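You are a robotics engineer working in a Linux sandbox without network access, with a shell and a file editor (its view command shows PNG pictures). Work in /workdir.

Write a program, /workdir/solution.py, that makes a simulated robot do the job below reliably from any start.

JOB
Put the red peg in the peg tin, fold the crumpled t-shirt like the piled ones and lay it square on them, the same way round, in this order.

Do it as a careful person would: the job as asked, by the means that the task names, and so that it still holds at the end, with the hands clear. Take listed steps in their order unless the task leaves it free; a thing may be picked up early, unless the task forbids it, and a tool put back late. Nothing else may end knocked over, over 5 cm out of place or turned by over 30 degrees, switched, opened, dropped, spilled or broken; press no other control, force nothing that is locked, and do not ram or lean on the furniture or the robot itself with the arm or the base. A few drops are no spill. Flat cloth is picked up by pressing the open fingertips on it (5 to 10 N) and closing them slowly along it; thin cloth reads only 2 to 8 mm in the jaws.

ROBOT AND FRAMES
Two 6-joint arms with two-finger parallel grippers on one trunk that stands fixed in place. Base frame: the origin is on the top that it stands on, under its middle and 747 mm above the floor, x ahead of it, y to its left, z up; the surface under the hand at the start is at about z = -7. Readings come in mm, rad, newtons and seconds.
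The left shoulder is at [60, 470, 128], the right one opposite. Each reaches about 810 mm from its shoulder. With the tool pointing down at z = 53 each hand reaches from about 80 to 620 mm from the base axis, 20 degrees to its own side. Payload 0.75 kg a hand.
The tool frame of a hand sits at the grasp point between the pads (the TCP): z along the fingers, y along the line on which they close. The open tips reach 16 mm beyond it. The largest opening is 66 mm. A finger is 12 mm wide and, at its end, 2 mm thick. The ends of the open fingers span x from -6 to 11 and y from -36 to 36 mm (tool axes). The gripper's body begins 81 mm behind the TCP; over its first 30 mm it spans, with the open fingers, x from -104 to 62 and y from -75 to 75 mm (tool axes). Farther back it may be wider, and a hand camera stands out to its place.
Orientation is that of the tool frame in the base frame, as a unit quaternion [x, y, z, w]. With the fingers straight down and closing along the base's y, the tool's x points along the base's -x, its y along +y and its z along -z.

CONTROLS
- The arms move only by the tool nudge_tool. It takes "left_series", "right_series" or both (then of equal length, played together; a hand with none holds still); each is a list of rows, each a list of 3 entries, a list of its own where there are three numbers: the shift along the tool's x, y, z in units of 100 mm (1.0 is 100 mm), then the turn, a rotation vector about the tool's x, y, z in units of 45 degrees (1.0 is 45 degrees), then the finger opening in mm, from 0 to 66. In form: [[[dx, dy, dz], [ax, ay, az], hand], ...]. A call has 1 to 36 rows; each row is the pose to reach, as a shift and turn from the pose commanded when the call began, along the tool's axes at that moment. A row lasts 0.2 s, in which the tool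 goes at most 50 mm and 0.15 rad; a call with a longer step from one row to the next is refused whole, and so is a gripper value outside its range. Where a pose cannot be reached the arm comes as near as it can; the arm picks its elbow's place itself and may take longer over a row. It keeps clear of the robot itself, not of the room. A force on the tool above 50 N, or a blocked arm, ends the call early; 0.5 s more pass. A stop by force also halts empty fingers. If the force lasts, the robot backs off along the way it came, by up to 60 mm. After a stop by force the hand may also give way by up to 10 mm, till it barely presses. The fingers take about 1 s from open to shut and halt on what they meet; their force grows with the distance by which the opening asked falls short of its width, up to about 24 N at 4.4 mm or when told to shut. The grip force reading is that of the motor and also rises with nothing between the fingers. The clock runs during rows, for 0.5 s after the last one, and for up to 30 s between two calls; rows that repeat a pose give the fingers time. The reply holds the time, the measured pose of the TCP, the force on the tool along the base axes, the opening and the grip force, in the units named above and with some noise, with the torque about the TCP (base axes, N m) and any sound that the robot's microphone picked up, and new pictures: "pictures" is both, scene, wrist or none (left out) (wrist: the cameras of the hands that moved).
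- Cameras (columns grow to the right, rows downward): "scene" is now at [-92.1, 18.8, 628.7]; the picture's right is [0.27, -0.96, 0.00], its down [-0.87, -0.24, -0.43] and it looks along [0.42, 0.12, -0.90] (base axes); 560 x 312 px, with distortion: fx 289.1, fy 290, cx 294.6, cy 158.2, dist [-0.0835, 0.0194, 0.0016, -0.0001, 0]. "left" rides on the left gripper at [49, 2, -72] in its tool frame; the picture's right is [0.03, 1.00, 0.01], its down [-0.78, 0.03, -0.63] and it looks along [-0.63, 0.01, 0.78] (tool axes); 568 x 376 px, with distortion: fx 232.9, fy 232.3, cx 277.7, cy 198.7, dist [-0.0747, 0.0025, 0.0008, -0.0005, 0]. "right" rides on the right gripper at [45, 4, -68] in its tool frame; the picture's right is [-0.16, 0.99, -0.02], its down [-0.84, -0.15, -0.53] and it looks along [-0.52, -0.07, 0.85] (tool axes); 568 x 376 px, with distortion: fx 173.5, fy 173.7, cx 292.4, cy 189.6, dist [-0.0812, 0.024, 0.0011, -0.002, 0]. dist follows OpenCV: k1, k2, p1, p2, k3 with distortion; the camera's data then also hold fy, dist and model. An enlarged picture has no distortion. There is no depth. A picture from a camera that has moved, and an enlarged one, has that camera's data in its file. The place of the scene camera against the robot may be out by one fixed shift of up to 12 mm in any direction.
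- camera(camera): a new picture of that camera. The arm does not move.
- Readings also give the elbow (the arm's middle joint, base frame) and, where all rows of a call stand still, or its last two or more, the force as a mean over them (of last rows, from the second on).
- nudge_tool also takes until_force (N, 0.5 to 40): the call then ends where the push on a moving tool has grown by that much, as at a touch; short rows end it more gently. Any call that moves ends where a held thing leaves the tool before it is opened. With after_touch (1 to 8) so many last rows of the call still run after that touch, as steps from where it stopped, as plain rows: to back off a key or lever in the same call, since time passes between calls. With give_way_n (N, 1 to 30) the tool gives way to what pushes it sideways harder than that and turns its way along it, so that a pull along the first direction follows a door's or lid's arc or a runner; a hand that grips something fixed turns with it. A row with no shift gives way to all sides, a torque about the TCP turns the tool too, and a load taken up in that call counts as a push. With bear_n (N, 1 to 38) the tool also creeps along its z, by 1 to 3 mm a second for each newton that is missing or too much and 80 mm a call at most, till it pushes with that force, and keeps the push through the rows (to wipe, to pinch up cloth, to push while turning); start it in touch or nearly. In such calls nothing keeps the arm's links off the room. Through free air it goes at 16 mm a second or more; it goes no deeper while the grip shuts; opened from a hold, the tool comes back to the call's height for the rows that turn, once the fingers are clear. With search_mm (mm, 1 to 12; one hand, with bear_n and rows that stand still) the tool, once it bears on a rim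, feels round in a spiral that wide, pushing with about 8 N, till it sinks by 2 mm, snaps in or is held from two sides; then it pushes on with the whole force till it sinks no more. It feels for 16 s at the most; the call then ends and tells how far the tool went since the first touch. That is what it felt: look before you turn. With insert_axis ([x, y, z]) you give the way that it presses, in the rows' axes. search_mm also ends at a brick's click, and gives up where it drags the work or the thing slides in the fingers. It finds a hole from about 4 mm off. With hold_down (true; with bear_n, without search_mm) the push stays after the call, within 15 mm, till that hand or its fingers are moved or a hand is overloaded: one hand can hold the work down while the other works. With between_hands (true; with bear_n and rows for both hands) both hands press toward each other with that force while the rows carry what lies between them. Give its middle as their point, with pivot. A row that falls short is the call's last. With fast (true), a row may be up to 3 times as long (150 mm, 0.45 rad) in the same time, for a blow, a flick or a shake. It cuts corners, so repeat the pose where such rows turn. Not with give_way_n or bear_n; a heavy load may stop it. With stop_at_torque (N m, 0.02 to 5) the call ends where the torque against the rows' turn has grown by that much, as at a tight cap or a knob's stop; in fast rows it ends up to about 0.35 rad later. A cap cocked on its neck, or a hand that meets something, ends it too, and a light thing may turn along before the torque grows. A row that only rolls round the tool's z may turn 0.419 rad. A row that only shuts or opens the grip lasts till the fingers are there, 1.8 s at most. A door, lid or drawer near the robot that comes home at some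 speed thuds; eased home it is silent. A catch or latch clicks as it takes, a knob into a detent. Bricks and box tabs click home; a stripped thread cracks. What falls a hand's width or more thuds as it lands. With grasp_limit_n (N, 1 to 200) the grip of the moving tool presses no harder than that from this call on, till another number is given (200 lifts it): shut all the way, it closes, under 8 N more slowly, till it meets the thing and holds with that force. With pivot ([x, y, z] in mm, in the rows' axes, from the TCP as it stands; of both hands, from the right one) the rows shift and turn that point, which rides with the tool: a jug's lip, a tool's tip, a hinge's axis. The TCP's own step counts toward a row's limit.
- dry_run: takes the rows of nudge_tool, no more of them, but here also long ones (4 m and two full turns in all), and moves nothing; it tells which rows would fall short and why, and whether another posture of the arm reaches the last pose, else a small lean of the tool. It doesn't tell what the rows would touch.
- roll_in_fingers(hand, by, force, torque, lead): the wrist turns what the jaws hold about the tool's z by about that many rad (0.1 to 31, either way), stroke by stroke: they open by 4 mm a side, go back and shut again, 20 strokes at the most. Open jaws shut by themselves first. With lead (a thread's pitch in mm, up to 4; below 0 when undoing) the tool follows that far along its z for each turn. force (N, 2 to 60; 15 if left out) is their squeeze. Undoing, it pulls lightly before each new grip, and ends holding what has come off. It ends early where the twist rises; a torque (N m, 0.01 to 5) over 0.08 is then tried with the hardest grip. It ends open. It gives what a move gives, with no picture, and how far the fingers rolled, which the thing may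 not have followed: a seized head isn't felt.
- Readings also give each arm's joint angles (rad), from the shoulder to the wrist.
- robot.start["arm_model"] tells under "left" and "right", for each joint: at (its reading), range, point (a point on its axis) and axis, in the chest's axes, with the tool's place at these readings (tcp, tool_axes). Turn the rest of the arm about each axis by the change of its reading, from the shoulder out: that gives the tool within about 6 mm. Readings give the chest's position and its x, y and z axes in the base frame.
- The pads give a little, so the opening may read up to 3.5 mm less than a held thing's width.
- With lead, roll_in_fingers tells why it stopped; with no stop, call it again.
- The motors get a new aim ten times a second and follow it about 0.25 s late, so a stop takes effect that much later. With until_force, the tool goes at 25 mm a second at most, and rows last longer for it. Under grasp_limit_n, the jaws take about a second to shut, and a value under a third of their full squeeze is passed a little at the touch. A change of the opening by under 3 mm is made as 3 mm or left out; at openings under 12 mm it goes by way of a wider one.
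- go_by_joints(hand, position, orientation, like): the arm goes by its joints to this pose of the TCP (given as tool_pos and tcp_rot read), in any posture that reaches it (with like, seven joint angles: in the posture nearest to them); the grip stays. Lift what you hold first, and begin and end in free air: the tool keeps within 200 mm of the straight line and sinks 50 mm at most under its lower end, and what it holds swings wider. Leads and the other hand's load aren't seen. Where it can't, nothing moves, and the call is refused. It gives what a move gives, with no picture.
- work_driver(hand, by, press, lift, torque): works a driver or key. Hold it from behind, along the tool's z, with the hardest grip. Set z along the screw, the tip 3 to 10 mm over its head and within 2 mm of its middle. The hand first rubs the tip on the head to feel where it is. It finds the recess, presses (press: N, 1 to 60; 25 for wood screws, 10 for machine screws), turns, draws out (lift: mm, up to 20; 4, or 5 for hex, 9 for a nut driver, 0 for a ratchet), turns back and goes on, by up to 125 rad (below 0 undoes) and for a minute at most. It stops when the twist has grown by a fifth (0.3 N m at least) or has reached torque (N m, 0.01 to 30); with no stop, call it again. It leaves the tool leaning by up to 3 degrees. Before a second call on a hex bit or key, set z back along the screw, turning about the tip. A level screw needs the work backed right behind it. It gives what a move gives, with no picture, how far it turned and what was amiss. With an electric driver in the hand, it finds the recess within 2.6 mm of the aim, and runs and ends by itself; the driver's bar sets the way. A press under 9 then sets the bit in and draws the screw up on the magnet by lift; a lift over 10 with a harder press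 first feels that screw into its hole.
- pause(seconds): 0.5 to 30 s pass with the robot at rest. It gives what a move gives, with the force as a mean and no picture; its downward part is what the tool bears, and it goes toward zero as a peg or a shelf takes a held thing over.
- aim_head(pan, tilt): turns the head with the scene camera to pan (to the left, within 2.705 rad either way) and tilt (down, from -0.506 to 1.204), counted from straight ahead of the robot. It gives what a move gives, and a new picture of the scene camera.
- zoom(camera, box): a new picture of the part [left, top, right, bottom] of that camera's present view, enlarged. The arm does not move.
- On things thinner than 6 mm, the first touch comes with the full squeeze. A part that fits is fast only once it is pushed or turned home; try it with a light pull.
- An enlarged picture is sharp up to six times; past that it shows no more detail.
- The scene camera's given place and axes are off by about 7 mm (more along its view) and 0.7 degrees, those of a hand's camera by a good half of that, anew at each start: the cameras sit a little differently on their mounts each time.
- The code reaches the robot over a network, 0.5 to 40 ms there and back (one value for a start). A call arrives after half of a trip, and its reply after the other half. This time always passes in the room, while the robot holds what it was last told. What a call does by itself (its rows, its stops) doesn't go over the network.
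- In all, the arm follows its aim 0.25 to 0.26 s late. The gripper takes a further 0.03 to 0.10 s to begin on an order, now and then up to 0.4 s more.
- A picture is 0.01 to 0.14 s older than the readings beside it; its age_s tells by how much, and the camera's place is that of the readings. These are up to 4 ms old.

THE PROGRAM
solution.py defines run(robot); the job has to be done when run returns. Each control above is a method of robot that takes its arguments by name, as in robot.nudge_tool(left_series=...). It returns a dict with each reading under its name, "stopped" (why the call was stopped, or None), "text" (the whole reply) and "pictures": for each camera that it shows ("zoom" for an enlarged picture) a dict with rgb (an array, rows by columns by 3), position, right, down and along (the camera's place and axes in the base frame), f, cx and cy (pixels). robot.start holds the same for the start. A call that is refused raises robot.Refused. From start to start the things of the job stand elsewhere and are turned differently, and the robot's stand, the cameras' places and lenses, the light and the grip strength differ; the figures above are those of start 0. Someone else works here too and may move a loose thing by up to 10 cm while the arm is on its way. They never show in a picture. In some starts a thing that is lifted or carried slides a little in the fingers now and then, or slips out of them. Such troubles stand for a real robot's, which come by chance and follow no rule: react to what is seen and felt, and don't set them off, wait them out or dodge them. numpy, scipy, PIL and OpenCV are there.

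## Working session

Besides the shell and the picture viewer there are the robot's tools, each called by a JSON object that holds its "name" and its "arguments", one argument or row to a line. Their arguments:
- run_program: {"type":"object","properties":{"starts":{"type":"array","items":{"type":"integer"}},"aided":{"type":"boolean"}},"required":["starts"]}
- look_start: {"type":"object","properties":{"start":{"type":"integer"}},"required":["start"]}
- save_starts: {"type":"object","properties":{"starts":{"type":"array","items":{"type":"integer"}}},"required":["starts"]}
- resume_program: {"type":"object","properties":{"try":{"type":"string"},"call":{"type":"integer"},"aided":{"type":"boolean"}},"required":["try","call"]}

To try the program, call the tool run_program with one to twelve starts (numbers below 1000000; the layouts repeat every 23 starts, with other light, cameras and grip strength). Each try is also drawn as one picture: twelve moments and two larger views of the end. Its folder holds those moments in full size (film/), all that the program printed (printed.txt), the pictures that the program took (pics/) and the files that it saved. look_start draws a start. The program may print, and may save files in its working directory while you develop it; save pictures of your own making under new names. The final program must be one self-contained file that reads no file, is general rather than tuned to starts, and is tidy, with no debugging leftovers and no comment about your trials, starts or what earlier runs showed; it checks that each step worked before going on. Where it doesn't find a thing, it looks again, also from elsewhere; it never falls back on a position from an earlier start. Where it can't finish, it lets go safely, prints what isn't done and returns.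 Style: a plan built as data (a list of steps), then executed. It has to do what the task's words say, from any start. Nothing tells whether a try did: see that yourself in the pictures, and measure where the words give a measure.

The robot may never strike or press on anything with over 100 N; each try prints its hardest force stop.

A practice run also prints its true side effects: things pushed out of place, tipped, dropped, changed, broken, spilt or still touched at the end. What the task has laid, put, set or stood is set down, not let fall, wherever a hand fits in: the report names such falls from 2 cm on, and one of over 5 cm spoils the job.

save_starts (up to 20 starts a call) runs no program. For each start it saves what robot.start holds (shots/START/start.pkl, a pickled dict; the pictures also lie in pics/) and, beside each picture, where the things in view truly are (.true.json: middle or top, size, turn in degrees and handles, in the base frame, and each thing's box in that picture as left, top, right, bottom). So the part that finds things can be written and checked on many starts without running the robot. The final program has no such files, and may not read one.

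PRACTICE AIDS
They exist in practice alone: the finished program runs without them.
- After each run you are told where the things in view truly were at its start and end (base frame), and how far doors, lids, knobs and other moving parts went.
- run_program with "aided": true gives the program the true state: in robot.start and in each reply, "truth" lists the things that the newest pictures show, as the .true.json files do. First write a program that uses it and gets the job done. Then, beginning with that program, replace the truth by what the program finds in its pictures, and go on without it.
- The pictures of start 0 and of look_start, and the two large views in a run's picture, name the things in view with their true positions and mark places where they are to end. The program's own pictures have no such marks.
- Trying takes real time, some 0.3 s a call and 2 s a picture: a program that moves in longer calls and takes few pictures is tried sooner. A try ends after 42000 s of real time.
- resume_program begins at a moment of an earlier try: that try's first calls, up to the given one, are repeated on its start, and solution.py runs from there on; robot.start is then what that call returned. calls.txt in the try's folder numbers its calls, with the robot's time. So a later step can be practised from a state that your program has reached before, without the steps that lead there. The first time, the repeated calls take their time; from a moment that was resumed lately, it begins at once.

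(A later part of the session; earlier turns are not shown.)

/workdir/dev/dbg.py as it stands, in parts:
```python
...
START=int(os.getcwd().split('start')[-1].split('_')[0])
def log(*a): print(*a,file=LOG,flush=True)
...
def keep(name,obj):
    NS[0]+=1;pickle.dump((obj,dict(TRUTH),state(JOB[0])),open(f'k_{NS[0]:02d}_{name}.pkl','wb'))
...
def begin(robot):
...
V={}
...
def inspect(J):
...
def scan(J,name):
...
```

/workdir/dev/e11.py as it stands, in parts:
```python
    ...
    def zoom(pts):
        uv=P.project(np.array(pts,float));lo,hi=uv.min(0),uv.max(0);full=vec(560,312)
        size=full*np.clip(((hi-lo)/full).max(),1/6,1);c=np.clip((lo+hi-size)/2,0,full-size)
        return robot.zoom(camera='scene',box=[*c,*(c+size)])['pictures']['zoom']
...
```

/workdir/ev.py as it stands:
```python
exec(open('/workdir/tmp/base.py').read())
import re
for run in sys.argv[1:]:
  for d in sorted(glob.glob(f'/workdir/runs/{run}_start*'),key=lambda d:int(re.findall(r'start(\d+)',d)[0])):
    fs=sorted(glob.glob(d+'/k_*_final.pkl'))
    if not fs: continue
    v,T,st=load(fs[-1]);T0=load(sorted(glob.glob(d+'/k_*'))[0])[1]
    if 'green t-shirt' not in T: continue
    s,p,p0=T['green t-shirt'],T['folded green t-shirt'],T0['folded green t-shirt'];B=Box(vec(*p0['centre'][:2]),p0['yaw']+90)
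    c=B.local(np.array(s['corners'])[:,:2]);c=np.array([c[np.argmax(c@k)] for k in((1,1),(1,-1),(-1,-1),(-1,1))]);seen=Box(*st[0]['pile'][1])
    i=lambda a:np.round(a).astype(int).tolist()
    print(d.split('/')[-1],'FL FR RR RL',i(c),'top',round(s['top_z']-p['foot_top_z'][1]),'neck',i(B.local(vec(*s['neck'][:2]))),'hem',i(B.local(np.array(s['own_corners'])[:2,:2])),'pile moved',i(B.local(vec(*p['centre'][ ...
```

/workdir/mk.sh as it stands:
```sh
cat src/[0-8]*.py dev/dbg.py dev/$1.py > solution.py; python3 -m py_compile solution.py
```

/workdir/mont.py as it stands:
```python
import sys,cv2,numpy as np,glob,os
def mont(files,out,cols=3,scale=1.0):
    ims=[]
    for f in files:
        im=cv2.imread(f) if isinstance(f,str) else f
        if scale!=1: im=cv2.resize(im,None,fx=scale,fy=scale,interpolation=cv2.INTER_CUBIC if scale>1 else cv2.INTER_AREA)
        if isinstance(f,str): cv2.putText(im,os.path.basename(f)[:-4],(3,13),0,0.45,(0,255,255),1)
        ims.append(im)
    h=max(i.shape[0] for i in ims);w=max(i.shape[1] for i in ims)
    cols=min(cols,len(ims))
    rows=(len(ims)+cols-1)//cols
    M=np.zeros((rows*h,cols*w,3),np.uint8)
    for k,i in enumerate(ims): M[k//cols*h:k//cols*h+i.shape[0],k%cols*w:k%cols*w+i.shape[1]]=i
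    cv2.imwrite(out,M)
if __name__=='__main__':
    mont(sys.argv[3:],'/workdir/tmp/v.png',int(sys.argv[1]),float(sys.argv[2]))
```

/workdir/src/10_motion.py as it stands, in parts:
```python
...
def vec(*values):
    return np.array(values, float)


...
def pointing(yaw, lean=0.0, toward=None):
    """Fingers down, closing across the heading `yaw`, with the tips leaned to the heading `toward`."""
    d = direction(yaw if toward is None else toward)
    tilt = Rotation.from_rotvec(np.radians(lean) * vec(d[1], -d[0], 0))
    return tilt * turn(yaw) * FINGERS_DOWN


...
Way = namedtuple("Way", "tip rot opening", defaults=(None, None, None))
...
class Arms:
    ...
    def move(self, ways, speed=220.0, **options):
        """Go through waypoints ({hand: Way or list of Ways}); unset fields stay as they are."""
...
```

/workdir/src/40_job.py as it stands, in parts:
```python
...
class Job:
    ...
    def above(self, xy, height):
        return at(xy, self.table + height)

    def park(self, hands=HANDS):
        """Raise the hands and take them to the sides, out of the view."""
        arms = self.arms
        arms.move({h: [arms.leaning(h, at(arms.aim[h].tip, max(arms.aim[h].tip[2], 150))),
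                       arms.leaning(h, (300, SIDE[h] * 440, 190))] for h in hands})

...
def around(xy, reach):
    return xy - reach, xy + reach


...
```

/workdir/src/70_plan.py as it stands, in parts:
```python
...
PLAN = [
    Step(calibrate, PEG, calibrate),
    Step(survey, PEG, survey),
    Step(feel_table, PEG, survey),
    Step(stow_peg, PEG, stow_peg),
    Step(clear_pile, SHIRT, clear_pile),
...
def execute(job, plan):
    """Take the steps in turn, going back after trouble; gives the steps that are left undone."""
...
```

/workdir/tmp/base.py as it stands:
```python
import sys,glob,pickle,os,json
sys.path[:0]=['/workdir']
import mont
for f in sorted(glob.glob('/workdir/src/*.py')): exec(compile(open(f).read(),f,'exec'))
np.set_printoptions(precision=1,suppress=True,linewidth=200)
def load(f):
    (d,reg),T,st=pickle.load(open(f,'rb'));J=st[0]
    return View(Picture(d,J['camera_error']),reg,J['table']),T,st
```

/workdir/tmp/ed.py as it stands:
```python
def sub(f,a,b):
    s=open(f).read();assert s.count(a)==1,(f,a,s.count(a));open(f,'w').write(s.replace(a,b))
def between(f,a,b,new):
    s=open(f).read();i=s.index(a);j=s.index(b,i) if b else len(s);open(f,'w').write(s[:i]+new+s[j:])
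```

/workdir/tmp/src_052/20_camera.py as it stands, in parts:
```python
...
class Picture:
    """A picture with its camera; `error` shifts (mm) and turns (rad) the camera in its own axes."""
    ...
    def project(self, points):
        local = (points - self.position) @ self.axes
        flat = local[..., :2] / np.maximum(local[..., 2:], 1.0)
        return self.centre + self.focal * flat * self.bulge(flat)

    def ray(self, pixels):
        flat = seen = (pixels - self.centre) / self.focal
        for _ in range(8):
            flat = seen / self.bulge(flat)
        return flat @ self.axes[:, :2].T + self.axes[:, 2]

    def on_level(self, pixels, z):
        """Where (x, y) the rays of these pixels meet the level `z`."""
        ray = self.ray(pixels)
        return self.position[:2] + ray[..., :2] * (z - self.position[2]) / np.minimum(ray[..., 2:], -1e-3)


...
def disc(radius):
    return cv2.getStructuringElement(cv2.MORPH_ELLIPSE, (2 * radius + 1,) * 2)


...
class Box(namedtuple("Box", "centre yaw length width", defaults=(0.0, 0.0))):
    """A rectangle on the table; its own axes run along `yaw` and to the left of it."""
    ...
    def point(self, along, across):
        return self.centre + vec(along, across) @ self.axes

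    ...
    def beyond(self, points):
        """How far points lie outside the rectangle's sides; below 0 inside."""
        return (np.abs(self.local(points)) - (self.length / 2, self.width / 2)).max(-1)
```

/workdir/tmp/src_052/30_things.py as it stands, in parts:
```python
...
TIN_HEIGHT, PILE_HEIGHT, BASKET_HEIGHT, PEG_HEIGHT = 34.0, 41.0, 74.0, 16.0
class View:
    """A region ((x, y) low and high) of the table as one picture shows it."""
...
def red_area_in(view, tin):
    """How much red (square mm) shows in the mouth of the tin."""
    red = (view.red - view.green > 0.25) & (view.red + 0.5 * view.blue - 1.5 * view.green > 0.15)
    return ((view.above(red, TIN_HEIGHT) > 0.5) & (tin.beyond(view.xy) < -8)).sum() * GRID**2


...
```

View /workdir/tmp/v.png

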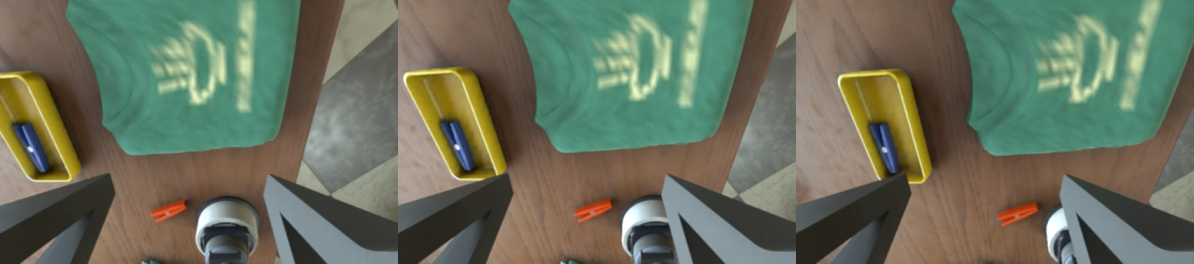

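```bash
cd /workdir; cat > tmp/st.py <<'E'
def hmap(f):
    D,T,st=pickle.load(open(f,'rb'));J=st[0];B=Box(*J['pile'][1]);tab=J['table']
    us,vs=np.arange(170,-170,-1.),np.arange(150,-150,-1.)
    xy=B.centre+np.dstack(np.meshgrid(us,vs,indexing='ij'))@B.axes
    P=[Picture(d) for d in D]
    def rect(p,z): 
        px=p.project(np.dstack([xy,np.broadcast_to(z,xy.shape[:2])])).astype(np.float32)
        return cv2.remap(p.rgb,px,None,cv2.INTER_CUBIC)
    def hp(im):
        g=np.log(im.astype(np.float32).sum(-1)+10);g=cv2.GaussianBlur(g,(0,0),1)-cv2.GaussianBlur(g,(0,0),5)
        return g/np.sqrt(cv2.GaussianBlur(g*g,(0,0),6)+1e-5)
    # refine relative rotation with matched features
    gr=[cv2.createCLAHE(4,(6,6)).apply(cv2.cvtColor(p.rgb,cv2.COLOR_RGB2GRAY)) for p in P]
    m=(P[1].rgb.max(-1).astype(int)-P[1].rgb.min(-1)>18).astype(np.uint8);m=cv2.erode(m,disc(8))
    p1=cv2.goodFeaturesToTrack(gr[1],600,0.003,8,mask=m)
    for k in (0,2):
        g0=P[k].project(np.c_[P[1].on_level(p1[:,0],tab+40),np.full(len(p1),tab+40)]).astype(np.float32)[:,None]
        q,s,e=cv2.calcOpticalFlowPyrLK(gr[1],gr[k],p1,g0.copy(),winSize=(21,21),maxLevel=2,flags=cv2.OPTFLOW_USE_INITIAL_FLOW)
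        ok=(s[:,0]>0)&(np.linalg.norm(q-g0,axis=-1)[:,0]<22);a,b=p1[ok,0],q[ok,0]
        rgb=P[1].rgb[a[:,1].astype(int),a[:,0].astype(int)].astype(int);w=P[1].on_level(a,tab)
        ist=(rgb[:,0]>rgb[:,1])&(B.beyond(P[1].on_level(a,tab+60))>12)&(w[:,0]>-60)&(Box(*J['tin'][1]).beyond(w)>35)&(np.linalg.norm(w,axis=1)>90)&(w[:,1]>-350)
        def res(x):
            Q=Picture(D[k],np.r_[x[3:],x[:3]]);r1,r2=P[1].ray(a),Q.ray(b);n=np.cross(Q.position-P[1].position,r1);n/=np.linalg.norm(n,axis=1)[:,None]
            return np.r_[(n*r2).sum(1)*320/0.4,(Q.on_level(b[ist],tab)-w[ist]).ravel()/0.6,x[:3]/0.01,x[3:]/1.0]
        x=least_squares(res,np.zeros(6),loss='cauchy',x_scale=[.01]*3+[1]*3,f_scale=3).x
        x=least_squares(res,x,loss='cauchy',x_scale=[.01]*3+[1]*3).x;P[k]=Picture(D[k],np.r_[x[3:],x[:3]])
    zs=np.arange(-10,125,2.);C=[]
    for z in zs:
        g=[hp(rect(p,tab+z)) for p in P];C.append(cv2.GaussianBlur(g[0]*g[1]+g[1]*g[2]+g[0]*g[2],(0,0),5))
    H=cv2.medianBlur(zs[np.argmax(C,0)].astype(np.float32),5)
    return H,rect(P[1],tab+np.median(H[110:230,100:200])),T,B
def colour(H,lo,hi): return cv2.applyColorMap(np.clip((H-lo)/(hi-lo)*255,0,255).astype(np.uint8),cv2.COLORMAP_TURBO)
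E
cat > tmp/s2.py <<'E'
exec(open('/workdir/tmp/base.py').read());exec(open('/workdir/tmp/st.py').read())
H,im,T,B=hmap(sys.argv[1]);print(np.percentile(H[110:230,100:200],(5,50,95)))
cv2.imwrite('tmp/v.png',np.hstack([im[:,:,::-1],colour(H,-10,70)]))
E
python3 tmp/s2.py runs/053_start460/k_01_scan0.pkl
```

```text
[ 28.  40. 122.]
```

View /workdir/tmp/v.png

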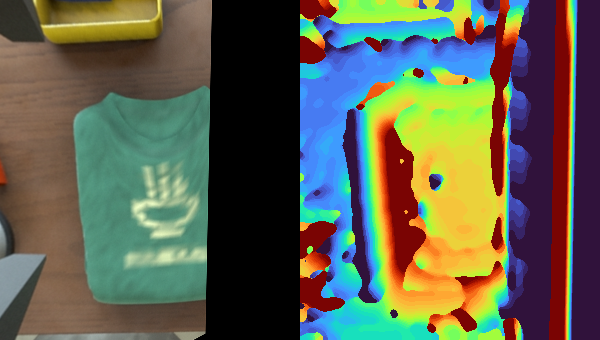

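```bash
cd /workdir; python3 - <<'E'
exec(open('tmp/ed.py').read())
between('dev/dbg.py','def scan(',None,'''def scan(J,name):
    A=J.arms;h='right';P=J.pile;D=[];rot=pointing(P.yaw+90)
    for u,v in ((-40,-40),(0,0),(40,-40)):
        A.move({h:[Way(J.above(P.point(u-12,v-12),260),rot,66),Way(J.above(P.point(u,v),260))]},pictures='wrist' if not D else 'none')
        if not D: size=A.reading['pictures'][h]['rgb'].shape;d=A.reading['pictures'][h];w=min(d['f']*1.05,260);t=max(d['cy']-1.05*w,0)
        D.append(J.robot.zoom(camera=h,box=[d['cx']-w,t,d['cx']+w,t+2*w*size[0]/size[1]])['pictures']['zoom'])
    J.park([h]);keep(name,D)
''')
E
cat > dev/f3.py <<'E'
S={483:{},484:{},485:{},486:{},489:{},490:{},491:{},492:{},493:{},496:{},497:dict(flip=1,cap=430),498:dict(flip=1,cap=430)}
def run(robot):
    i=list(S).index(START)
    V.update(wipe=i%2,tol=(5,5) if i<10 else (99,),cap=330);V.update(S[START]);log(V)
    J=begin(robot)
    PLAN[-1]=PLAN[-1]._replace(tries=1)
    if V.get('flip'):
        k=[s.do for s in PLAN].index(turn_face_up);PLAN.insert(k,PLAN[k])
    execute(J,PLAN)
    if J.on_pile: scan(J,'scan');inspect(J)
E
sh mk.sh f3; cp -r src tmp/src_054
```

```text
(no output)
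```

{"name": "run_program", "arguments": {
  "starts": [483,484,485,486,489,490,491,492,493,496,497,498],
  "aided": true
}}

```text
start 483: the program ran to its end; ended at 300 s after 185 calls; force stops 0; side effects: none; picture: runs/054_start483/film.png
truly, at the start (base frame, mm): red peg middle [97.0, -35.0, 1.0], turned 22.0 degrees; peg tin top [259.0, -184.0, -3.0], turned -94.0 degrees; green t-shirt middle [123.0, 217.0, 18.0], its own corners (two of the hem, then the upper outer ends) [[137.0, 205.0, -6.0], [124.0, 270.0, -6.0], [116.0, 312.0, -2.0], [160.0, 126.0, -6.0]], the middle of its top edge [160.0, 326.0, -6.0], 24% lying open; blue peg middle [279.0, -161.0, 5.0], turned -94.0 degrees; peg tin middle [259.0, -184.0, 10.0], turned -94.0 degrees; folded green t-shirt middle [36.0, -235.0, 24.0], turned -93.0 degrees; folded green t-shirt middle [47.0, -231.0, 3.0], turned -95.0 degrees; washing basket middle [462.0, 547.0, 30.0], turned 11.0 degrees
truly, at the end (base frame, mm): red peg middle [255.0, -205.0, 5.0], turned 84.0 degrees; peg tin top [259.0, -185.0, -3.0], turned -94.0 degrees; green t-shirt middle [27.0, -236.0, 48.0], its own corners (two of the hem, then the upper outer ends) [[128.0, -223.0, 36.0], [75.0, -205.0, 36.0], [60.0, -221.0, 35.0], [45.0, -270.0, 49.0]], the middle of its top edge [141.0, -244.0, 41.0], 29% lying open; washing basket middle [462.0, 547.0, 30.0], turned 11.0 degrees; peg tin middle [259.0, -185.0, 10.0], turned -94.0 degrees; blue peg middle [284.0, -163.0, 5.0], turned -94.0 degrees; folded green t-shirt middle [36.0, -235.0, 24.0], turned -93.0 degrees; folded green t-shirt middle [47.0, -231.0, 3.0], turned -95.0 degrees

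start 484: the program ran to its end; ended at 312 s after 182 calls; force stops 0; side effects: none; picture: runs/054_start484/film.png
truly, at the start (base frame, mm): red peg middle [273.0, 63.0, 6.0], turned -23.0 degrees; peg tin top [337.0, -160.0, 1.0], turned -117.0 degrees; green t-shirt middle [82.0, 176.0, 23.0], its own corners (two of the hem, then the upper outer ends) [[96.0, 164.0, -1.0], [84.0, 230.0, -1.0], [77.0, 271.0, 3.0], [118.0, 84.0, -1.0]], the middle of its top edge [122.0, 284.0, -1.0], 24% lying open; blue peg middle [366.0, -145.0, 9.0], turned -117.0 degrees; peg tin middle [337.0, -160.0, 14.0], turned -117.0 degrees; washing basket middle [464.0, 498.0, 31.0], turned 42.0 degrees; folded green t-shirt middle [8.0, -235.0, 29.0], turned -95.0 degrees; folded green t-shirt middle [18.0, -234.0, 8.0], turned -98.0 degrees
truly, at the end (base frame, mm): red peg middle [325.0, -163.0, 9.0], turned -120.0 degrees; peg tin top [334.0, -159.0, 1.0], turned -118.0 degrees; green t-shirt middle [0.0, -237.0, 52.0], its own corners (two of the hem, then the upper outer ends) [[104.0, -207.0, 41.0], [79.0, -252.0, 41.0], [39.0, -212.0, 40.0], [5.0, -272.0, 51.0]], the middle of its top edge [101.0, -239.0, 44.0], 28% lying open; washing basket middle [464.0, 500.0, 31.0], turned 41.0 degrees; peg tin middle [334.0, -159.0, 14.0], turned -118.0 degrees; blue peg middle [365.0, -145.0, 9.0], turned -116.0 degrees; folded green t-shirt middle [8.0, -235.0, 29.0], turned -95.0 degrees; folded green t-shirt middle [18.0, -234.0, 8.0], turned -98.0 degrees

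start 485: the program ran to its end; ended at 297 s after 178 calls; force stops 0; side effects: none; picture: runs/054_start485/film.png
truly, at the start (base frame, mm): red peg middle [186.0, 58.0, 6.0], turned -177.0 degrees; peg tin top [360.0, -199.0, 2.0], turned -96.0 degrees; green t-shirt middle [171.0, 227.0, 24.0], its own corners (two of the hem, then the upper outer ends) [[190.0, 226.0, -1.0], [140.0, 270.0, -1.0], [108.0, 298.0, 3.0], [256.0, 177.0, -1.0]], the middle of its top edge [136.0, 336.0, -1.0], 24% lying open; blue peg middle [380.0, -175.0, 10.0], turned -96.0 degrees; peg tin middle [360.0, -199.0, 14.0], turned -96.0 degrees; folded green t-shirt middle [103.0, -227.0, 29.0], turned -89.0 degrees; folded green t-shirt middle [113.0, -227.0, 8.0], turned -92.0 degrees
truly, at the end (base frame, mm): red peg middle [337.0, -211.0, 10.0], turned -91.0 degrees; peg tin top [349.0, -200.0, 2.0], turned -97.0 degrees; green t-shirt middle [94.0, -223.0, 53.0], its own corners (two of the hem, then the upper outer ends) [[169.0, -208.0, 45.0], [163.0, -240.0, 43.0], [105.0, -204.0, 40.0], [121.0, -238.0, 62.0]], the middle of its top edge [206.0, -220.0, 41.0], 28% lying open; washing basket middle [375.0, 636.0, 34.0], turned 4.0 degrees; peg tin middle [349.0, -200.0, 14.0], turned -97.0 degrees; folded green t-shirt middle [103.0, -227.0, 29.0], turned -89.0 degrees; blue peg middle [367.0, -177.0, 10.0], turned -90.0 degrees; folded green t-shirt middle [113.0, -227.0, 8.0], turned -92.0 degrees

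start 486: the program ran to its end; ended at 271 s after 167 calls; force stops 0; side effects: none; picture: runs/054_start486/film.png
truly, at the start (base frame, mm): red peg middle [388.0, 44.0, 0.0], turned -123.0 degrees; peg tin top [232.0, -255.0, -4.0], turned -103.0 degrees; green t-shirt middle [171.0, 202.0, 18.0], its own corners (two of the hem, then the upper outer ends) [[189.0, 197.0, -7.0], [150.0, 251.0, -7.0], [125.0, 285.0, -3.0], [244.0, 135.0, -7.0]], the middle of its top edge [160.0, 316.0, -6.0], 24% lying open; blue peg middle [255.0, -235.0, 5.0], turned -103.0 degrees; peg tin middle [232.0, -255.0, 11.0], turned -103.0 degrees; folded green t-shirt middle [20.0, -204.0, 23.0], turned -93.0 degrees; folded green t-shirt middle [31.0, -200.0, 2.0], turned -96.0 degrees
truly, at the end (base frame, mm): red peg middle [228.0, -273.0, 5.0], turned -101.0 degrees; peg tin top [236.0, -256.0, -4.0], turned -107.0 degrees; green t-shirt middle [14.0, -198.0, 48.0], its own corners (two of the hem, then the upper outer ends) [[81.0, -193.0, 39.0], [86.0, -250.0, 40.0], [71.0, -176.0, 35.0], [21.0, -242.0, 48.0]], the middle of its top edge [131.0, -203.0, 35.0], 30% lying open; peg tin middle [236.0, -256.0, 11.0], turned -107.0 degrees; blue peg middle [266.0, -237.0, 5.0], turned -109.0 degrees; washing basket middle [457.0, 578.0, 25.0], turned -13.0 degrees; folded green t-shirt middle [20.0, -204.0, 23.0], turned -93.0 degrees; folded green t-shirt middle [31.0, -200.0, 2.0], turned -96.0 degrees

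start 489: the program ran to its end; ended at 356 s after 222 calls; force stops 0; side effects: none; picture: runs/054_start489/film.png
truly, at the start (base frame, mm): red peg middle [101.0, 33.0, 4.0], turned -149.0 degrees; peg tin top [231.0, -192.0, 1.0], turned -62.0 degrees; green t-shirt middle [137.0, 202.0, 22.0], its own corners (two of the hem, then the upper outer ends) [[155.0, 205.0, -2.0], [99.0, 240.0, -2.0], [63.0, 262.0, 2.0], [229.0, 167.0, -2.0]], the middle of its top edge [84.0, 304.0, -2.0], 24% lying open; blue peg middle [236.0, -159.0, 9.0], turned -62.0 degrees; peg tin middle [231.0, -192.0, 15.0], turned -62.0 degrees; washing basket middle [375.0, 583.0, 32.0], turned 6.0 degrees; folded green t-shirt middle [-1.0, -191.0, 28.0], turned -85.0 degrees; folded green t-shirt middle [10.0, -185.0, 7.0], turned -87.0 degrees
truly, at the end (base frame, mm): red peg middle [246.0, -218.0, 9.0], turned -62.0 degrees; peg tin top [231.0, -192.0, 1.0], turned -62.0 degrees; green t-shirt middle [-8.0, -183.0, 53.0], its own corners (two of the hem, then the upper outer ends) [[72.0, -131.0, 47.0], [62.0, -215.0, 46.0], [28.0, -158.0, 41.0], [24.0, -199.0, 56.0]], the middle of its top edge [104.0, -183.0, 40.0], 30% lying open; washing basket middle [375.0, 583.0, 32.0], turned 6.0 degrees; peg tin middle [231.0, -192.0, 15.0], turned -62.0 degrees; blue peg middle [236.0, -159.0, 9.0], turned -62.0 degrees; folded green t-shirt middle [-1.0, -191.0, 28.0], turned -85.0 degrees; folded green t-shirt middle [10.0, -185.0, 7.0], turned -87.0 degrees
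smooth_shoulders: the fingers did not take up the cloth

start 490: the program ran to its end; ended at 292 s after 173 calls; force stops 0; side effects: none; picture: runs/054_start490/film.png
truly, at the start (base frame, mm): red peg middle [196.0, 18.0, 5.0], turned -34.0 degrees; peg tin top [268.0, -249.0, 1.0], turned -118.0 degrees; green t-shirt middle [102.0, 216.0, 23.0], its own corners (two of the hem, then the upper outer ends) [[120.0, 216.0, -1.0], [69.0, 259.0, -1.0], [37.0, 286.0, 3.0], [188.0, 169.0, -2.0]], the middle of its top edge [63.0, 325.0, -1.0], 24% lying open; blue peg middle [297.0, -235.0, 9.0], turned -118.0 degrees; peg tin middle [268.0, -249.0, 14.0], turned -118.0 degrees; folded green t-shirt middle [19.0, -199.0, 29.0], turned -93.0 degrees; folded green t-shirt middle [29.0, -195.0, 8.0], turned -96.0 degrees
truly, at the end (base frame, mm): red peg middle [249.0, -244.0, 9.0], turned 62.0 degrees; peg tin top [261.0, -247.0, 1.0], turned -119.0 degrees; green t-shirt middle [10.0, -195.0, 51.0], its own corners (two of the hem, then the upper outer ends) [[101.0, -156.0, 41.0], [101.0, -247.0, 43.0], [83.0, -210.0, 43.0], [9.0, -225.0, 47.0]], the middle of its top edge [115.0, -170.0, 42.0], 31% lying open; peg tin middle [261.0, -247.0, 14.0], turned -119.0 degrees; blue peg middle [292.0, -234.0, 9.0], turned -118.0 degrees; washing basket middle [483.0, 600.0, 35.0], turned -4.0 degrees; folded green t-shirt middle [19.0, -199.0, 29.0], turned -93.0 degrees; folded green t-shirt middle [29.0, -195.0, 8.0], turned -96.0 degrees

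start 491: the program ran to its end; ended at 293 s after 178 calls; force stops 0; side effects: none; picture: runs/054_start491/film.png
truly, at the start (base frame, mm): red peg middle [147.0, -29.0, 1.0], turned -46.0 degrees; peg tin top [306.0, -216.0, -3.0], turned -92.0 degrees; green t-shirt middle [196.0, 206.0, 19.0], its own corners (two of the hem, then the upper outer ends) [[213.0, 198.0, -5.0], [183.0, 258.0, -5.0], [164.0, 296.0, -1.0], [257.0, 128.0, -6.0]], the middle of its top edge [203.0, 321.0, -5.0], 24% lying open; blue peg middle [326.0, -192.0, 5.0], turned -92.0 degrees; peg tin middle [306.0, -216.0, 10.0], turned -92.0 degrees; folded green t-shirt middle [68.0, -242.0, 25.0], turned -87.0 degrees; folded green t-shirt middle [80.0, -236.0, 3.0], turned -90.0 degrees; washing basket middle [437.0, 611.0, 31.0], turned 1.0 degrees
truly, at the end (base frame, mm): red peg middle [302.0, -233.0, 5.0], turned 91.0 degrees; peg tin top [306.0, -216.0, -3.0], turned -92.0 degrees; green t-shirt middle [58.0, -246.0, 50.0], its own corners (two of the hem, then the upper outer ends) [[146.0, -221.0, 36.0], [118.0, -233.0, 37.0], [79.0, -212.0, 36.0], [93.0, -280.0, 53.0]], the middle of its top edge [173.0, -252.0, 37.0], 28% lying open; washing basket middle [437.0, 611.0, 31.0], turned 1.0 degrees; peg tin middle [306.0, -216.0, 10.0], turned -92.0 degrees; blue peg middle [328.0, -192.0, 5.0], turned -87.0 degrees; folded green t-shirt middle [68.0, -242.0, 25.0], turned -87.0 degrees; folded green t-shirt middle [80.0, -236.0, 3.0], turned -90.0 degrees

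start 492: the program ran to its end; ended at 260 s after 156 calls; force stops 0; side effects: none; picture: runs/054_start492/film.png
truly, at the start (base frame, mm): red peg middle [252.0, 42.0, 6.0], turned -20.0 degrees; peg tin top [318.0, -135.0, 3.0], turned -61.0 degrees; green t-shirt middle [198.0, 171.0, 24.0], its own corners (two of the hem, then the upper outer ends) [[216.0, 168.0, 0.0], [170.0, 217.0, 0.0], [141.0, 247.0, 4.0], [279.0, 114.0, -1.0]], the middle of its top edge [171.0, 283.0, 0.0], 24% lying open; blue peg middle [322.0, -102.0, 10.0], turned -61.0 degrees; peg tin middle [318.0, -135.0, 16.0], turned -61.0 degrees; folded green t-shirt middle [57.0, -188.0, 30.0], turned -90.0 degrees; folded green t-shirt middle [67.0, -184.0, 9.0], turned -92.0 degrees; washing basket middle [497.0, 622.0, 32.0], turned 2.0 degrees
truly, at the end (base frame, mm): red peg middle [224.0, 30.0, 6.0], turned -45.0 degrees; peg tin top [316.0, -137.0, 3.0], turned -59.0 degrees; green t-shirt middle [47.0, -184.0, 54.0], its own corners (two of the hem, then the upper outer ends) [[145.0, -130.0, 50.0], [119.0, -180.0, 48.0], [107.0, -165.0, 41.0], [51.0, -213.0, 55.0]], the middle of its top edge [152.0, -186.0, 43.0], 29% lying open; washing basket middle [497.0, 622.0, 32.0], turned 2.0 degrees; peg tin middle [316.0, -137.0, 16.0], turned -59.0 degrees; folded green t-shirt middle [56.0, -186.0, 30.0], turned -91.0 degrees; blue peg middle [319.0, -105.0, 10.0], turned -59.0 degrees; folded green t-shirt middle [66.0, -183.0, 9.0], turned -93.0 degrees

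start 493: the program ran to its end; ended at 276 s after 171 calls; force stops 0; side effects: none; picture: runs/054_start493/film.png
truly, at the start (base frame, mm): red peg middle [281.0, -25.0, 6.0], turned 29.0 degrees; peg tin top [361.0, -244.0, 3.0], turned -70.0 degrees; green t-shirt middle [112.0, 202.0, 24.0], its own corners (two of the hem, then the upper outer ends) [[126.0, 190.0, 0.0], [116.0, 256.0, 0.0], [109.0, 297.0, 4.0], [147.0, 110.0, -1.0]], the middle of its top edge [154.0, 310.0, 0.0], 23% lying open; blue peg middle [371.0, -212.0, 10.0], turned -70.0 degrees; peg tin middle [361.0, -244.0, 16.0], turned -70.0 degrees; folded green t-shirt middle [51.0, -199.0, 30.0], turned -93.0 degrees; folded green t-shirt middle [61.0, -197.0, 9.0], turned -95.0 degrees
truly, at the end (base frame, mm): red peg middle [362.0, -260.0, 10.0], turned -73.0 degrees; peg tin top [361.0, -244.0, 3.0], turned -70.0 degrees; green t-shirt middle [55.0, -197.0, 55.0], its own corners (two of the hem, then the upper outer ends) [[162.0, -140.0, 43.0], [140.0, -195.0, 42.0], [117.0, -169.0, 43.0], [52.0, -232.0, 60.0]], the middle of its top edge [133.0, -205.0, 68.0], 26% lying open; washing basket middle [460.0, 520.0, 33.0], turned -22.0 degrees; peg tin middle [361.0, -244.0, 16.0], turned -70.0 degrees; blue peg middle [371.0, -212.0, 10.0], turned -70.0 degrees; folded green t-shirt middle [51.0, -199.0, 30.0], turned -93.0 degrees; folded green t-shirt middle [61.0, -197.0, 9.0], turned -95.0 degrees

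start 496: the program ran to its end; ended at 278 s after 169 calls; force stops 0; side effects: none; picture: runs/054_start496/film.png
truly, at the start (base frame, mm): red peg middle [318.0, -11.0, 6.0], turned -63.0 degrees; peg tin top [234.0, -275.0, 3.0], turned -106.0 degrees; green t-shirt middle [171.0, 163.0, 24.0], its own corners (two of the hem, then the upper outer ends) [[190.0, 162.0, 0.0], [142.0, 208.0, 0.0], [111.0, 237.0, 4.0], [254.0, 110.0, -1.0]], the middle of its top edge [140.0, 274.0, 0.0], 24% lying open; blue peg middle [259.0, -255.0, 11.0], turned -106.0 degrees; peg tin middle [234.0, -275.0, 17.0], turned -106.0 degrees; washing basket middle [459.0, 440.0, 32.0], turned -22.0 degrees; folded green t-shirt middle [-18.0, -229.0, 29.0], turned -91.0 degrees; folded green t-shirt middle [-5.0, -222.0, 8.0], turned -93.0 degrees
truly, at the end (base frame, mm): red peg middle [231.0, -286.0, 11.0], turned -108.0 degrees; peg tin top [236.0, -278.0, 3.0], turned -106.0 degrees; green t-shirt middle [-26.0, -222.0, 55.0], its own corners (two of the hem, then the upper outer ends) [[57.0, -209.0, 50.0], [61.0, -223.0, 41.0], [-6.0, -182.0, 44.0], [-12.0, -253.0, 53.0]], the middle of its top edge [85.0, -225.0, 44.0], 27% lying open; washing basket middle [459.0, 440.0, 32.0], turned -22.0 degrees; peg tin middle [236.0, -278.0, 17.0], turned -106.0 degrees; blue peg middle [266.0, -259.0, 11.0], turned -106.0 degrees; folded green t-shirt middle [-16.0, -225.0, 29.0], turned -89.0 degrees; folded green t-shirt middle [-5.0, -222.0, 8.0], turned -93.0 degrees
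check_packet: the shirt is not folded about its middle

start 497: the program ran to its end; ended at 465 s after 253 calls; force stops 0; side effects: none; picture: runs/054_start497/film.png
truly, at the start (base frame, mm): red peg middle [355.0, -21.0, 3.0], turned -76.0 degrees; peg tin top [333.0, -197.0, 0.0], turned -96.0 degrees; green t-shirt middle [205.0, 146.0, 21.0], its own corners (two of the hem, then the upper outer ends) [[220.0, 135.0, -3.0], [204.0, 199.0, -3.0], [193.0, 240.0, 1.0], [248.0, 57.0, -4.0]], the middle of its top edge [237.0, 256.0, -3.0], 24% lying open; blue peg middle [353.0, -174.0, 8.0], turned -96.0 degrees; peg tin middle [333.0, -197.0, 14.0], turned -96.0 degrees; folded green t-shirt middle [94.0, -218.0, 27.0], turned -92.0 degrees; folded green t-shirt middle [104.0, -218.0, 5.0], turned -95.0 degrees
truly, at the end (base frame, mm): red peg middle [321.0, -211.0, 8.0], turned -103.0 degrees; peg tin top [330.0, -200.0, 0.0], turned -99.0 degrees; green t-shirt middle [260.0, 120.0, 4.0], its own corners (two of the hem, then the upper outer ends) [[404.0, 209.0, -3.0], [444.0, -29.0, -3.0], [100.0, -46.0, 8.0], [193.0, 161.0, 5.0]], the middle of its top edge [117.0, 198.0, 31.0], 65% lying open; washing basket middle [448.0, 605.0, 33.0], turned 10.0 degrees; peg tin middle [330.0, -200.0, 14.0], turned -99.0 degrees; blue peg middle [357.0, -180.0, 8.0], turned -101.0 degrees; folded green t-shirt middle [94.0, -218.0, 27.0], turned -92.0 degrees; folded green t-shirt middle [104.0, -218.0, 5.0], turned -95.0 degrees
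turn_face_up: the fingers did not take up the cloth
turn_face_up: the hem does not lie open

start 498: the program ran to its end; ended at 441 s after 245 calls; force stops 0; side effects: none; picture: runs/054_start498/film.png
truly, at the start (base frame, mm): red peg middle [279.0, 18.0, 7.0], turned 104.0 degrees; peg tin top [349.0, -167.0, 3.0], turned -108.0 degrees; green t-shirt middle [159.0, 192.0, 24.0], its own corners (two of the hem, then the upper outer ends) [[177.0, 184.0, 0.0], [146.0, 243.0, 0.0], [127.0, 281.0, 4.0], [221.0, 114.0, 0.0]], the middle of its top edge [166.0, 306.0, 0.0], 24% lying open; blue peg middle [376.0, -151.0, 11.0], turned -108.0 degrees; peg tin middle [349.0, -167.0, 16.0], turned -108.0 degrees; folded green t-shirt middle [54.0, -225.0, 30.0], turned -89.0 degrees; folded green t-shirt middle [64.0, -222.0, 9.0], turned -92.0 degrees
truly, at the end (base frame, mm): red peg middle [343.0, -179.0, 11.0], turned 70.0 degrees; peg tin top [349.0, -167.0, 3.0], turned -108.0 degrees; green t-shirt middle [274.0, 78.0, 8.0], its own corners (two of the hem, then the upper outer ends) [[456.0, -59.0, 2.0], [448.0, 244.0, 0.0], [174.0, 289.0, 18.0], [232.0, -169.0, 14.0]], the middle of its top edge [284.0, 73.0, 5.0], 64% lying open; washing basket middle [461.0, 556.0, 37.0], turned -3.0 degrees; peg tin middle [349.0, -167.0, 16.0], turned -108.0 degrees; blue peg middle [381.0, -151.0, 11.0], turned -105.0 degrees; folded green t-shirt middle [54.0, -225.0, 30.0], turned -89.0 degrees; folded green t-shirt middle [64.0, -222.0, 9.0], turned -92.0 degrees
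turn_face_up: the fingers did not take up the cloth
turn_face_up: the hem does not lie open
```

```bash
cd /workdir; python3 ev.py 054; grep -n -B1 -A3 '== feel' runs/054_start492/log.txt | cut -c1-200; for d in runs/054_start*; do echo $d; grep -h '^   pull\|^   length\|^   drape\|^   overhang\|TROU' $d/log.txt | sed 's/np.float64//g'; done
```

```text
054_start483 FL FR RR RL [[110, 79], [90, -101], [-112, -82], [-95, 93]] top 46 neck [105, -3] hem [[91, 17], [37, 32]] pile moved [0, 0] 0.0 seen [3, 2] 0 {'wipe': 0, 'tol': (5, 5), 'cap': 330}
054_start484 FL FR RR RL [[100, 83], [105, -82], [-102, -82], [-99, 88]] top 39 neck [93, 4] hem [[93, 36], [72, -11]] pile moved [0, 0] 0.0 seen [4, 4] 0 {'wipe': 1, 'tol': (5, 5), 'cap': 330}
054_start485 FL FR RR RL [[92, 100], [103, -78], [-80, -105], [-110, 89]] top 46 neck [103, 5] hem [[66, 18], [60, -14]] pile moved [0, 0] 0.0 seen [5, 0] 0 {'wipe': 0, 'tol': (5, 5), 'cap': 330}
054_start486 FL FR RR RL [[107, 95], [104, -94], [-90, -78], [-99, 102]] top 45 neck [111, 7] hem [[60, 14], [68, -42]] pile moved [0, 0] 0.0 seen [2, 1] -1 {'wipe': 1, 'tol': (5, 5), 'cap': 330}
054_start489 FL FR RR RL [[94, 105], [103, -90], [-83, -83], [-101, 102]] top 44 neck [105, -1] hem [[78, 53], [61, -29]] pile moved [0, 0] 0.0 seen [1, 1] 0 {'wipe': 0, 'tol': (5, 5), 'cap': 330}
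054_start490 FL FR RR RL [[88, 103], [100, -101], [-80, -105], [-114, 101]] top 42 neck [94, 34] hem [[80, 47], [84, -44]] pile moved [0, 0] 0.0 seen [-4, 10] -1 {'wipe': 1, 'tol': (5, 5), 'cap': 330}
054_start491 FL FR RR RL [[92, 92], [107, -83], [-96, -87], [-103, 81]] top 49 neck [104, -15] hem [[79, 17], [50, 6]] pile moved [0, 0] 0.0 seen [0, 0] -1 {'wipe': 0, 'tol': (5, 5), 'cap': 330}
054_start492 FL FR RR RL [[97, 89], [94, -84], [-95, -93], [-109, 99]] top 43 neck [95, 2] hem [[88, 58], [62, 8]] pile moved [-1, 2] -1.0 seen [0, -1] 1 {'wipe': 1, 'tol': (5, 5), 'cap': 330}
054_start493 FL FR RR RL [[108, 95], [101, -93], [-88, -67], [-90, 89]] top 43 neck [82, -2] hem [[108, 65], [89, 9]] pile moved [0, 0] 0.0 seen [3, 3] 0 {'wipe': 0, 'tol': (5, 5), 'cap': 330}
054_start496 FL FR RR RL [[93, 100], [102, -85], [-73, -88], [-110, 86]] top 47 neck [103, 6] hem [[75, 21], [79, 7]] pile moved [2, 4] 2.0 seen [6, 2] 0 {'wipe': 1, 'tol': (5, 5), 'cap': 330}
19-#32 t=42.3 feel_table>park l[304 437 192] o0.0 F[ 6 -2  3] 
20:== feel_table: resume at call 33 t=43.3 real=41
21-== stow_peg: resume at call 36 t=44.7 real=43
22-== clear_pile: resume at call 37 t=45.7 real=44
23-== survey: resume at call 42 t=47.3 real=47
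runs/054_start483
   pull left 130 187 29
   pull right 124 218 36
   length 225 51
   drape [ 72. -46.  10.] over [-19. -18.   4.] [3.9, 6.0]
   drape [ 44. -73.  14.] over [10.  5.  3.] [3.9, 4.2]
   drape [ 59. -66.  17.] over [10.  8.  3.] [3.9, 3.9]
   overhang {'front': 2, 'rear': 4, 'right': 15, 'left': 5} [-10.   3.]
runs/054_start484
   pull left 115 183 50
   pull right 120 199 38
   length 220 53
   drape [ 72. -46.  10.] over [  4. -34.  -5.] [4.5, 5.9]
   drape [ 78. -78.   5.] over [  9. -33.  -4.] [4.3, 5.0]
   drape [  92. -110.    1.] over [ 10. -33.  -0.] [4.1, 4.9]
   overhang {'front': -3, 'rear': -2, 'right': 13, 'left': 6} [-15.   2.]
runs/054_start485
   pull left 132 177 43
   pull right 128 210 40
   length 235 48
   drape [ 72. -46.  10.] over [-14. -13.  -7.] [4.2, 4.2]
   drape [ 51. -65.   3.] over [-3. -0. -0.] [4.2, 3.8]
   overhang {'front': -2, 'rear': 2, 'right': 3, 'left': 8} [-5.  3.]
runs/054_start486
   pull left 135 185 41
   pull right 128 204 40
   length 235 50
   drape [ 72. -46.  10.] over [-4. -7.  7.] [4.5, 5.0]
   drape [ 67. -56.  17.] over [ 2. -3.  4.] [4.5, 5.0]
   overhang {'front': 6, 'rear': 0, 'right': 4, 'left': 6} [-5.  8.]
runs/054_start489
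   pull left 122 196 23
   pull right 126 221 30
TROUBLE smooth_shoulders the fingers did not take up the cloth
   pull left 125 203 28
   pull right 111 212 27
   length 229 51
   drape [ 72. -46.  10.] over [ -7. -19.   9.] [6.2, 5.0]
   drape [ 61. -74.  19.] over [ 3. -6.  8.] [6.0, 4.8]
   drape [ 66. -82.  26.] over [ 7. -1.  4.] [6.0, 4.6]
   overhang {'front': 1, 'rear': 4, 'right': 9, 'left': 11} [-7.  4.]
runs/054_start490
   pull left 122 198 30
   pull right 124 213 28
   length 224 50
   drape [ 72. -46.  10.] over [ -5. -19. -12.] [5.2, 4.3]
   drape [ 65. -74.  -2.] over [ -7. -17.   1.] [5.2, 4.1]
   drape [ 54. -99.  -1.] over [10. 10. -5.] [5.0, 4.0]
   overhang {'front': -2, 'rear': 2, 'right': 13, 'left': 11} [-21.  16.]
runs/054_start491
   pull left 128 194 29
   pull right 130 221 26
   length 228 49
   drape [ 72. -46.  10.] over [6. 3. 2.] [6.3, 5.2]
   drape [ 82. -42.  12.] over [-12.  -1.   4.] [4.0, 4.8]
   drape [ 64. -43.  16.] over [ 8.  7. 10.] [4.0, 4.4]
   overhang {'front': 8, 'rear': 1, 'right': 13, 'left': 8} [-11.  -8.]
runs/054_start492
   pull left 127 196 31
   pull right 117 228 15
   length 229 51
   drape [ 72. -46.  10.] over [ -7. -11. -11.] [4.6, 4.8]
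   drape [ 61. -62.  -1.] over [-6. -9.  1.] [4.4, 4.4]
   drape [ 53. -76.   1.] over [ 2. -2.  6.] [4.4, 4.2]
   overhang {'front': 4, 'rear': 3, 'right': 4, 'left': 8} [-15.   5.]
runs/054_start493
   pull left 98 192 33
   pull right 94 188 57
   length 212 48
   drape [ 72. -46.  10.] over [ -2. -13.   2.] [4.3, 4.7]
   drape [ 69. -66.  12.] over [ 1. -5.  4.] [4.3, 4.7]
   overhang {'front': 3, 'rear': -1, 'right': 3, 'left': 3} [-7. -5.]
runs/054_start496
   pull left 129 209 12
   pull right 111 223 27
   length 223 50
   drape [ 72. -46.  10.] over [ 3.  6. -3.] [6.7, 6.2]
   drape [ 76. -37.   7.] over [-4. -4. -1.] [6.4, 5.1]
   overhang {'front': -1, 'rear': -7, 'right': 6, 'left': 5} False
TROUBLE check_packet the shirt is not folded about its middle
runs/054_start497
TROUBLE turn_face_up the fingers did not take up the cloth
TROUBLE turn_face_up the hem does not lie open
runs/054_start498
TROUBLE turn_face_up the fingers did not take up the cloth
TROUBLE turn_face_up the hem does not lie open
```

```bash
cd /workdir; sed -n 25,40p runs/054_start492/calls.txt | cut -c1-150; ls runs/054_start492/pics | head -60 | tr '\n' ' '; cat ev8.py
```

```text
25 30.4 s zoom
26 30.4 s zoom
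27 31.5 s pause
28 31.5 s zoom
29 34.9 s nudge_tool
30 35.6 s nudge_tool
31 39.3 s nudge_tool
32 42.3 s nudge_tool
33 43.3 s pause
34 43.3 s zoom
35 43.6 s zoom
36 44.7 s pause
37 45.7 s pause
38 45.7 s zoom
39 46.0 s zoom
40 46.1 s zoom
000_left.json 000_left.png 000_right.json 000_right.png 000_scene.json 000_scene.png 001_scene.json 001_scene.png 006_zoom.json 006_zoom.png 008_zoom.json 008_zoom.png 010_zoom.json 010_zoom.png 013_zoom.json 013_zoom.png 017_zoom.json 017_zoom.png 019_zoom.json 019_zoom.png 021_zoom.json 021_zoom.png 023_zoom.json 023_zoom.png 027_zoom.json 027_zoom.png 028_zoom.json 028_zoom.png 029_zoom.json 029_zoom.png 030_zoom.json 030_zoom.png 032_zoom.json 032_zoom.png 040_zoom.json 040_zoom.png 041_zoom.json 041_zoom.png 044_zoom.json 044_zoom.png 045_zoom.json 045_zoom.png 046_zoom.json 046_zoom.png 047_zoom.json 047_zoom.png 050_zoom.json 050_zoom.png 053_zoom.json 053_zoom.png 060_zoom.json 060_zoom.png 074_zoom.json 074_zoom.png 076_zoom.json 076_zoom.png 080_zoom.json 080_zoom.png 097_zoom.json 097_zoom.png import cv2,glob,mont,sys,re
# ev8 dir first last cols height [names]: pictures of a try in order
d,a,b,cols,H=sys.argv[1],*map(int,sys.argv[2:6]);ims=[]
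for f in sorted(glob.glob(f'runs/{d}/top_*'),key=lambda f:int(f.split('top_')[1].split('_')[0])):
    n=f.split('top_')[1][:-4]
    if not a<=int(n.split('_')[0])<=b or sys.argv[6:] and n.split('_',1)[1] not in sys.argv[6:]: continue
    im=cv2.imread(f);im=cv2.resize(im,(im.shape[1]*H//im.shape[0],H),interpolation=cv2.INTER_AREA);cv2.putText(im,n,(3,14),0,.45,(0,255,255));ims.append(im)
mont.mont(ims,'tmp/v.png',cols)
```

```bash
cd /workdir; python3 -c "
import cv2,numpy as np
cv2.imwrite('tmp/v.png',np.hstack([cv2.imread('runs/054_start492/pics/%03d_zoom.png'%k) for k in (40,41)]))"
```

```text
(no output)
```

View /workdir/tmp/v.png

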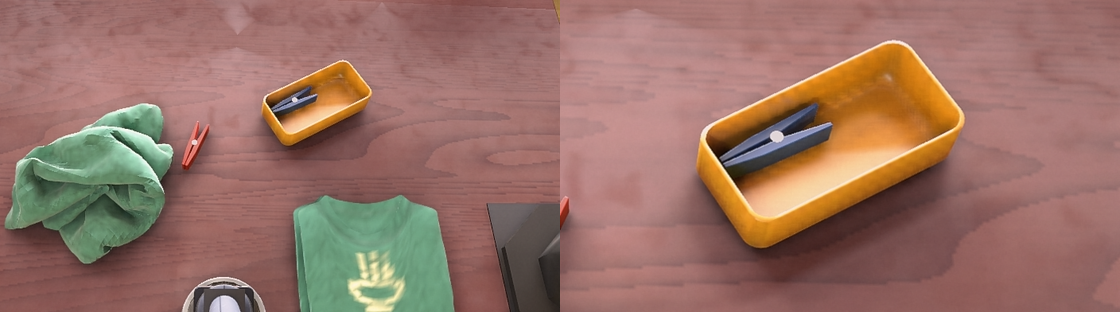

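```bash
cd /workdir; cat > tmp/t20.py <<'E'
exec(open('/workdir/tmp/base.py').read())
out=[]
for d in sorted(glob.glob('/workdir/runs/04[1-9]_*')+glob.glob('/workdir/runs/05*')):
    ks=sorted(glob.glob(d+'/k_*.pkl'))
    if not ks: continue
    st=pickle.load(open(ks[0],'rb'))[2][0]
    if st.get('tin') is None: continue
    tin=Box(*st['tin'][1]);got=[]
    for f in sorted(glob.glob(d+'/pics/*_zoom.json'))[:30]:
        j=json.load(open(f));j={k:(np.array(v) if isinstance(v,list) else v) for k,v in j.items()}
        j['rgb']=np.zeros((312,560,3),np.uint8);P=Picture(j,st['camera_error'])
        c=P.on_level(vec(280,156),st['table']+10);h=np.linalg.norm(P.on_level(vec(280,0),st['table']+10)-P.on_level(vec(280,312),st['table']+10))
        if np.linalg.norm(c-tin.centre)<30 and h<270:
            j['rgb']=cv2.imread(f[:-4]+'png')[:,:,::-1].copy();got.append(j)
    for k,j in enumerate(got): out.append((d.split('/')[-1],k,len(got),j,st['camera_error'],st['table'],tuple(tin)))
pickle.dump(out,open('tmp/tins.pkl','wb'));print(len(out),Counter(o[2] for o in out))
E
python3 tmp/t20.py; cat > tmp/t21.py <<'E'
exec(open('/workdir/tmp/base.py').read())
R={0:[],1:[]}
for n,k,m,j,e,t,tin in pickle.load(open('tmp/tins.pkl','rb')):
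    tin=Box(*tin);v=View(Picture(j,e),around(tin.centre,110),t)
    has=int(k==m-1 and n!='054_start492')
    mouth=tin.beyond(v.xy)<-8
    a,b=v.above(v.red-v.green,TIN_HEIGHT)[mouth],v.above(v.red+.5*v.blue-1.5*v.green,TIN_HEIGHT)[mouth]
    ma,mb=np.median(a),np.median(b)
    R[has].append([red_area_in(v,tin)]+[((a>ma+x)&(b>mb+y)).sum()*2.25 for x,y in((.2,.3),(.25,.35),(.3,.4),(.3,.5),(.35,.5),(.4,.6))])
for h in R: print(h,len(R[h]),'\n',np.sort(np.array(R[h]),0)[[0,1,2,3,len(R[h])//2,-4,-3,-2,-1]].round())
E
python3 tmp/t21.py
```

```text
190 Counter({2: 186, 3: 3, 1: 1})
0 96 
 [[  0.   0.   0.   0.   0.   0.   0.]
 [  0.   0.   0.   0.   0.   0.   0.]
 [  0.   0.   0.   0.   0.   0.   0.]
 [  0.   0.   0.   0.   0.   0.   0.]
 [  0.   0.   0.   0.   0.   0.   0.]
 [ 56.  11.   2.   0.   0.   0.   0.]
 [ 58.  11.   2.   0.   0.   0.   0.]
 [ 58.  14.   2.   0.   0.   0.   0.]
 [268.  27.  14.   2.   0.   0.   0.]]
1 94 
 [[ 432.  169.   99.   70.   36.   36.    0.]
 [ 524.  225.  169.  119.   36.   36.    7.]
 [ 603.  279.  180.  122.   45.   40.   20.]
 [ 632.  412.  346.  236.  140.  117.   27.]
 [1424. 1152. 1012.  839.  799.  704.  529.]
 [2126. 1600. 1562. 1487. 1462. 1426. 1370.]
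 [2192. 1604. 1562. 1503. 1492. 1465. 1426.]
 [2232. 1622. 1577. 1559. 1557. 1528. 1454.]
 [2315. 1631. 1593. 1566. 1559. 1530. 1460.]]
```

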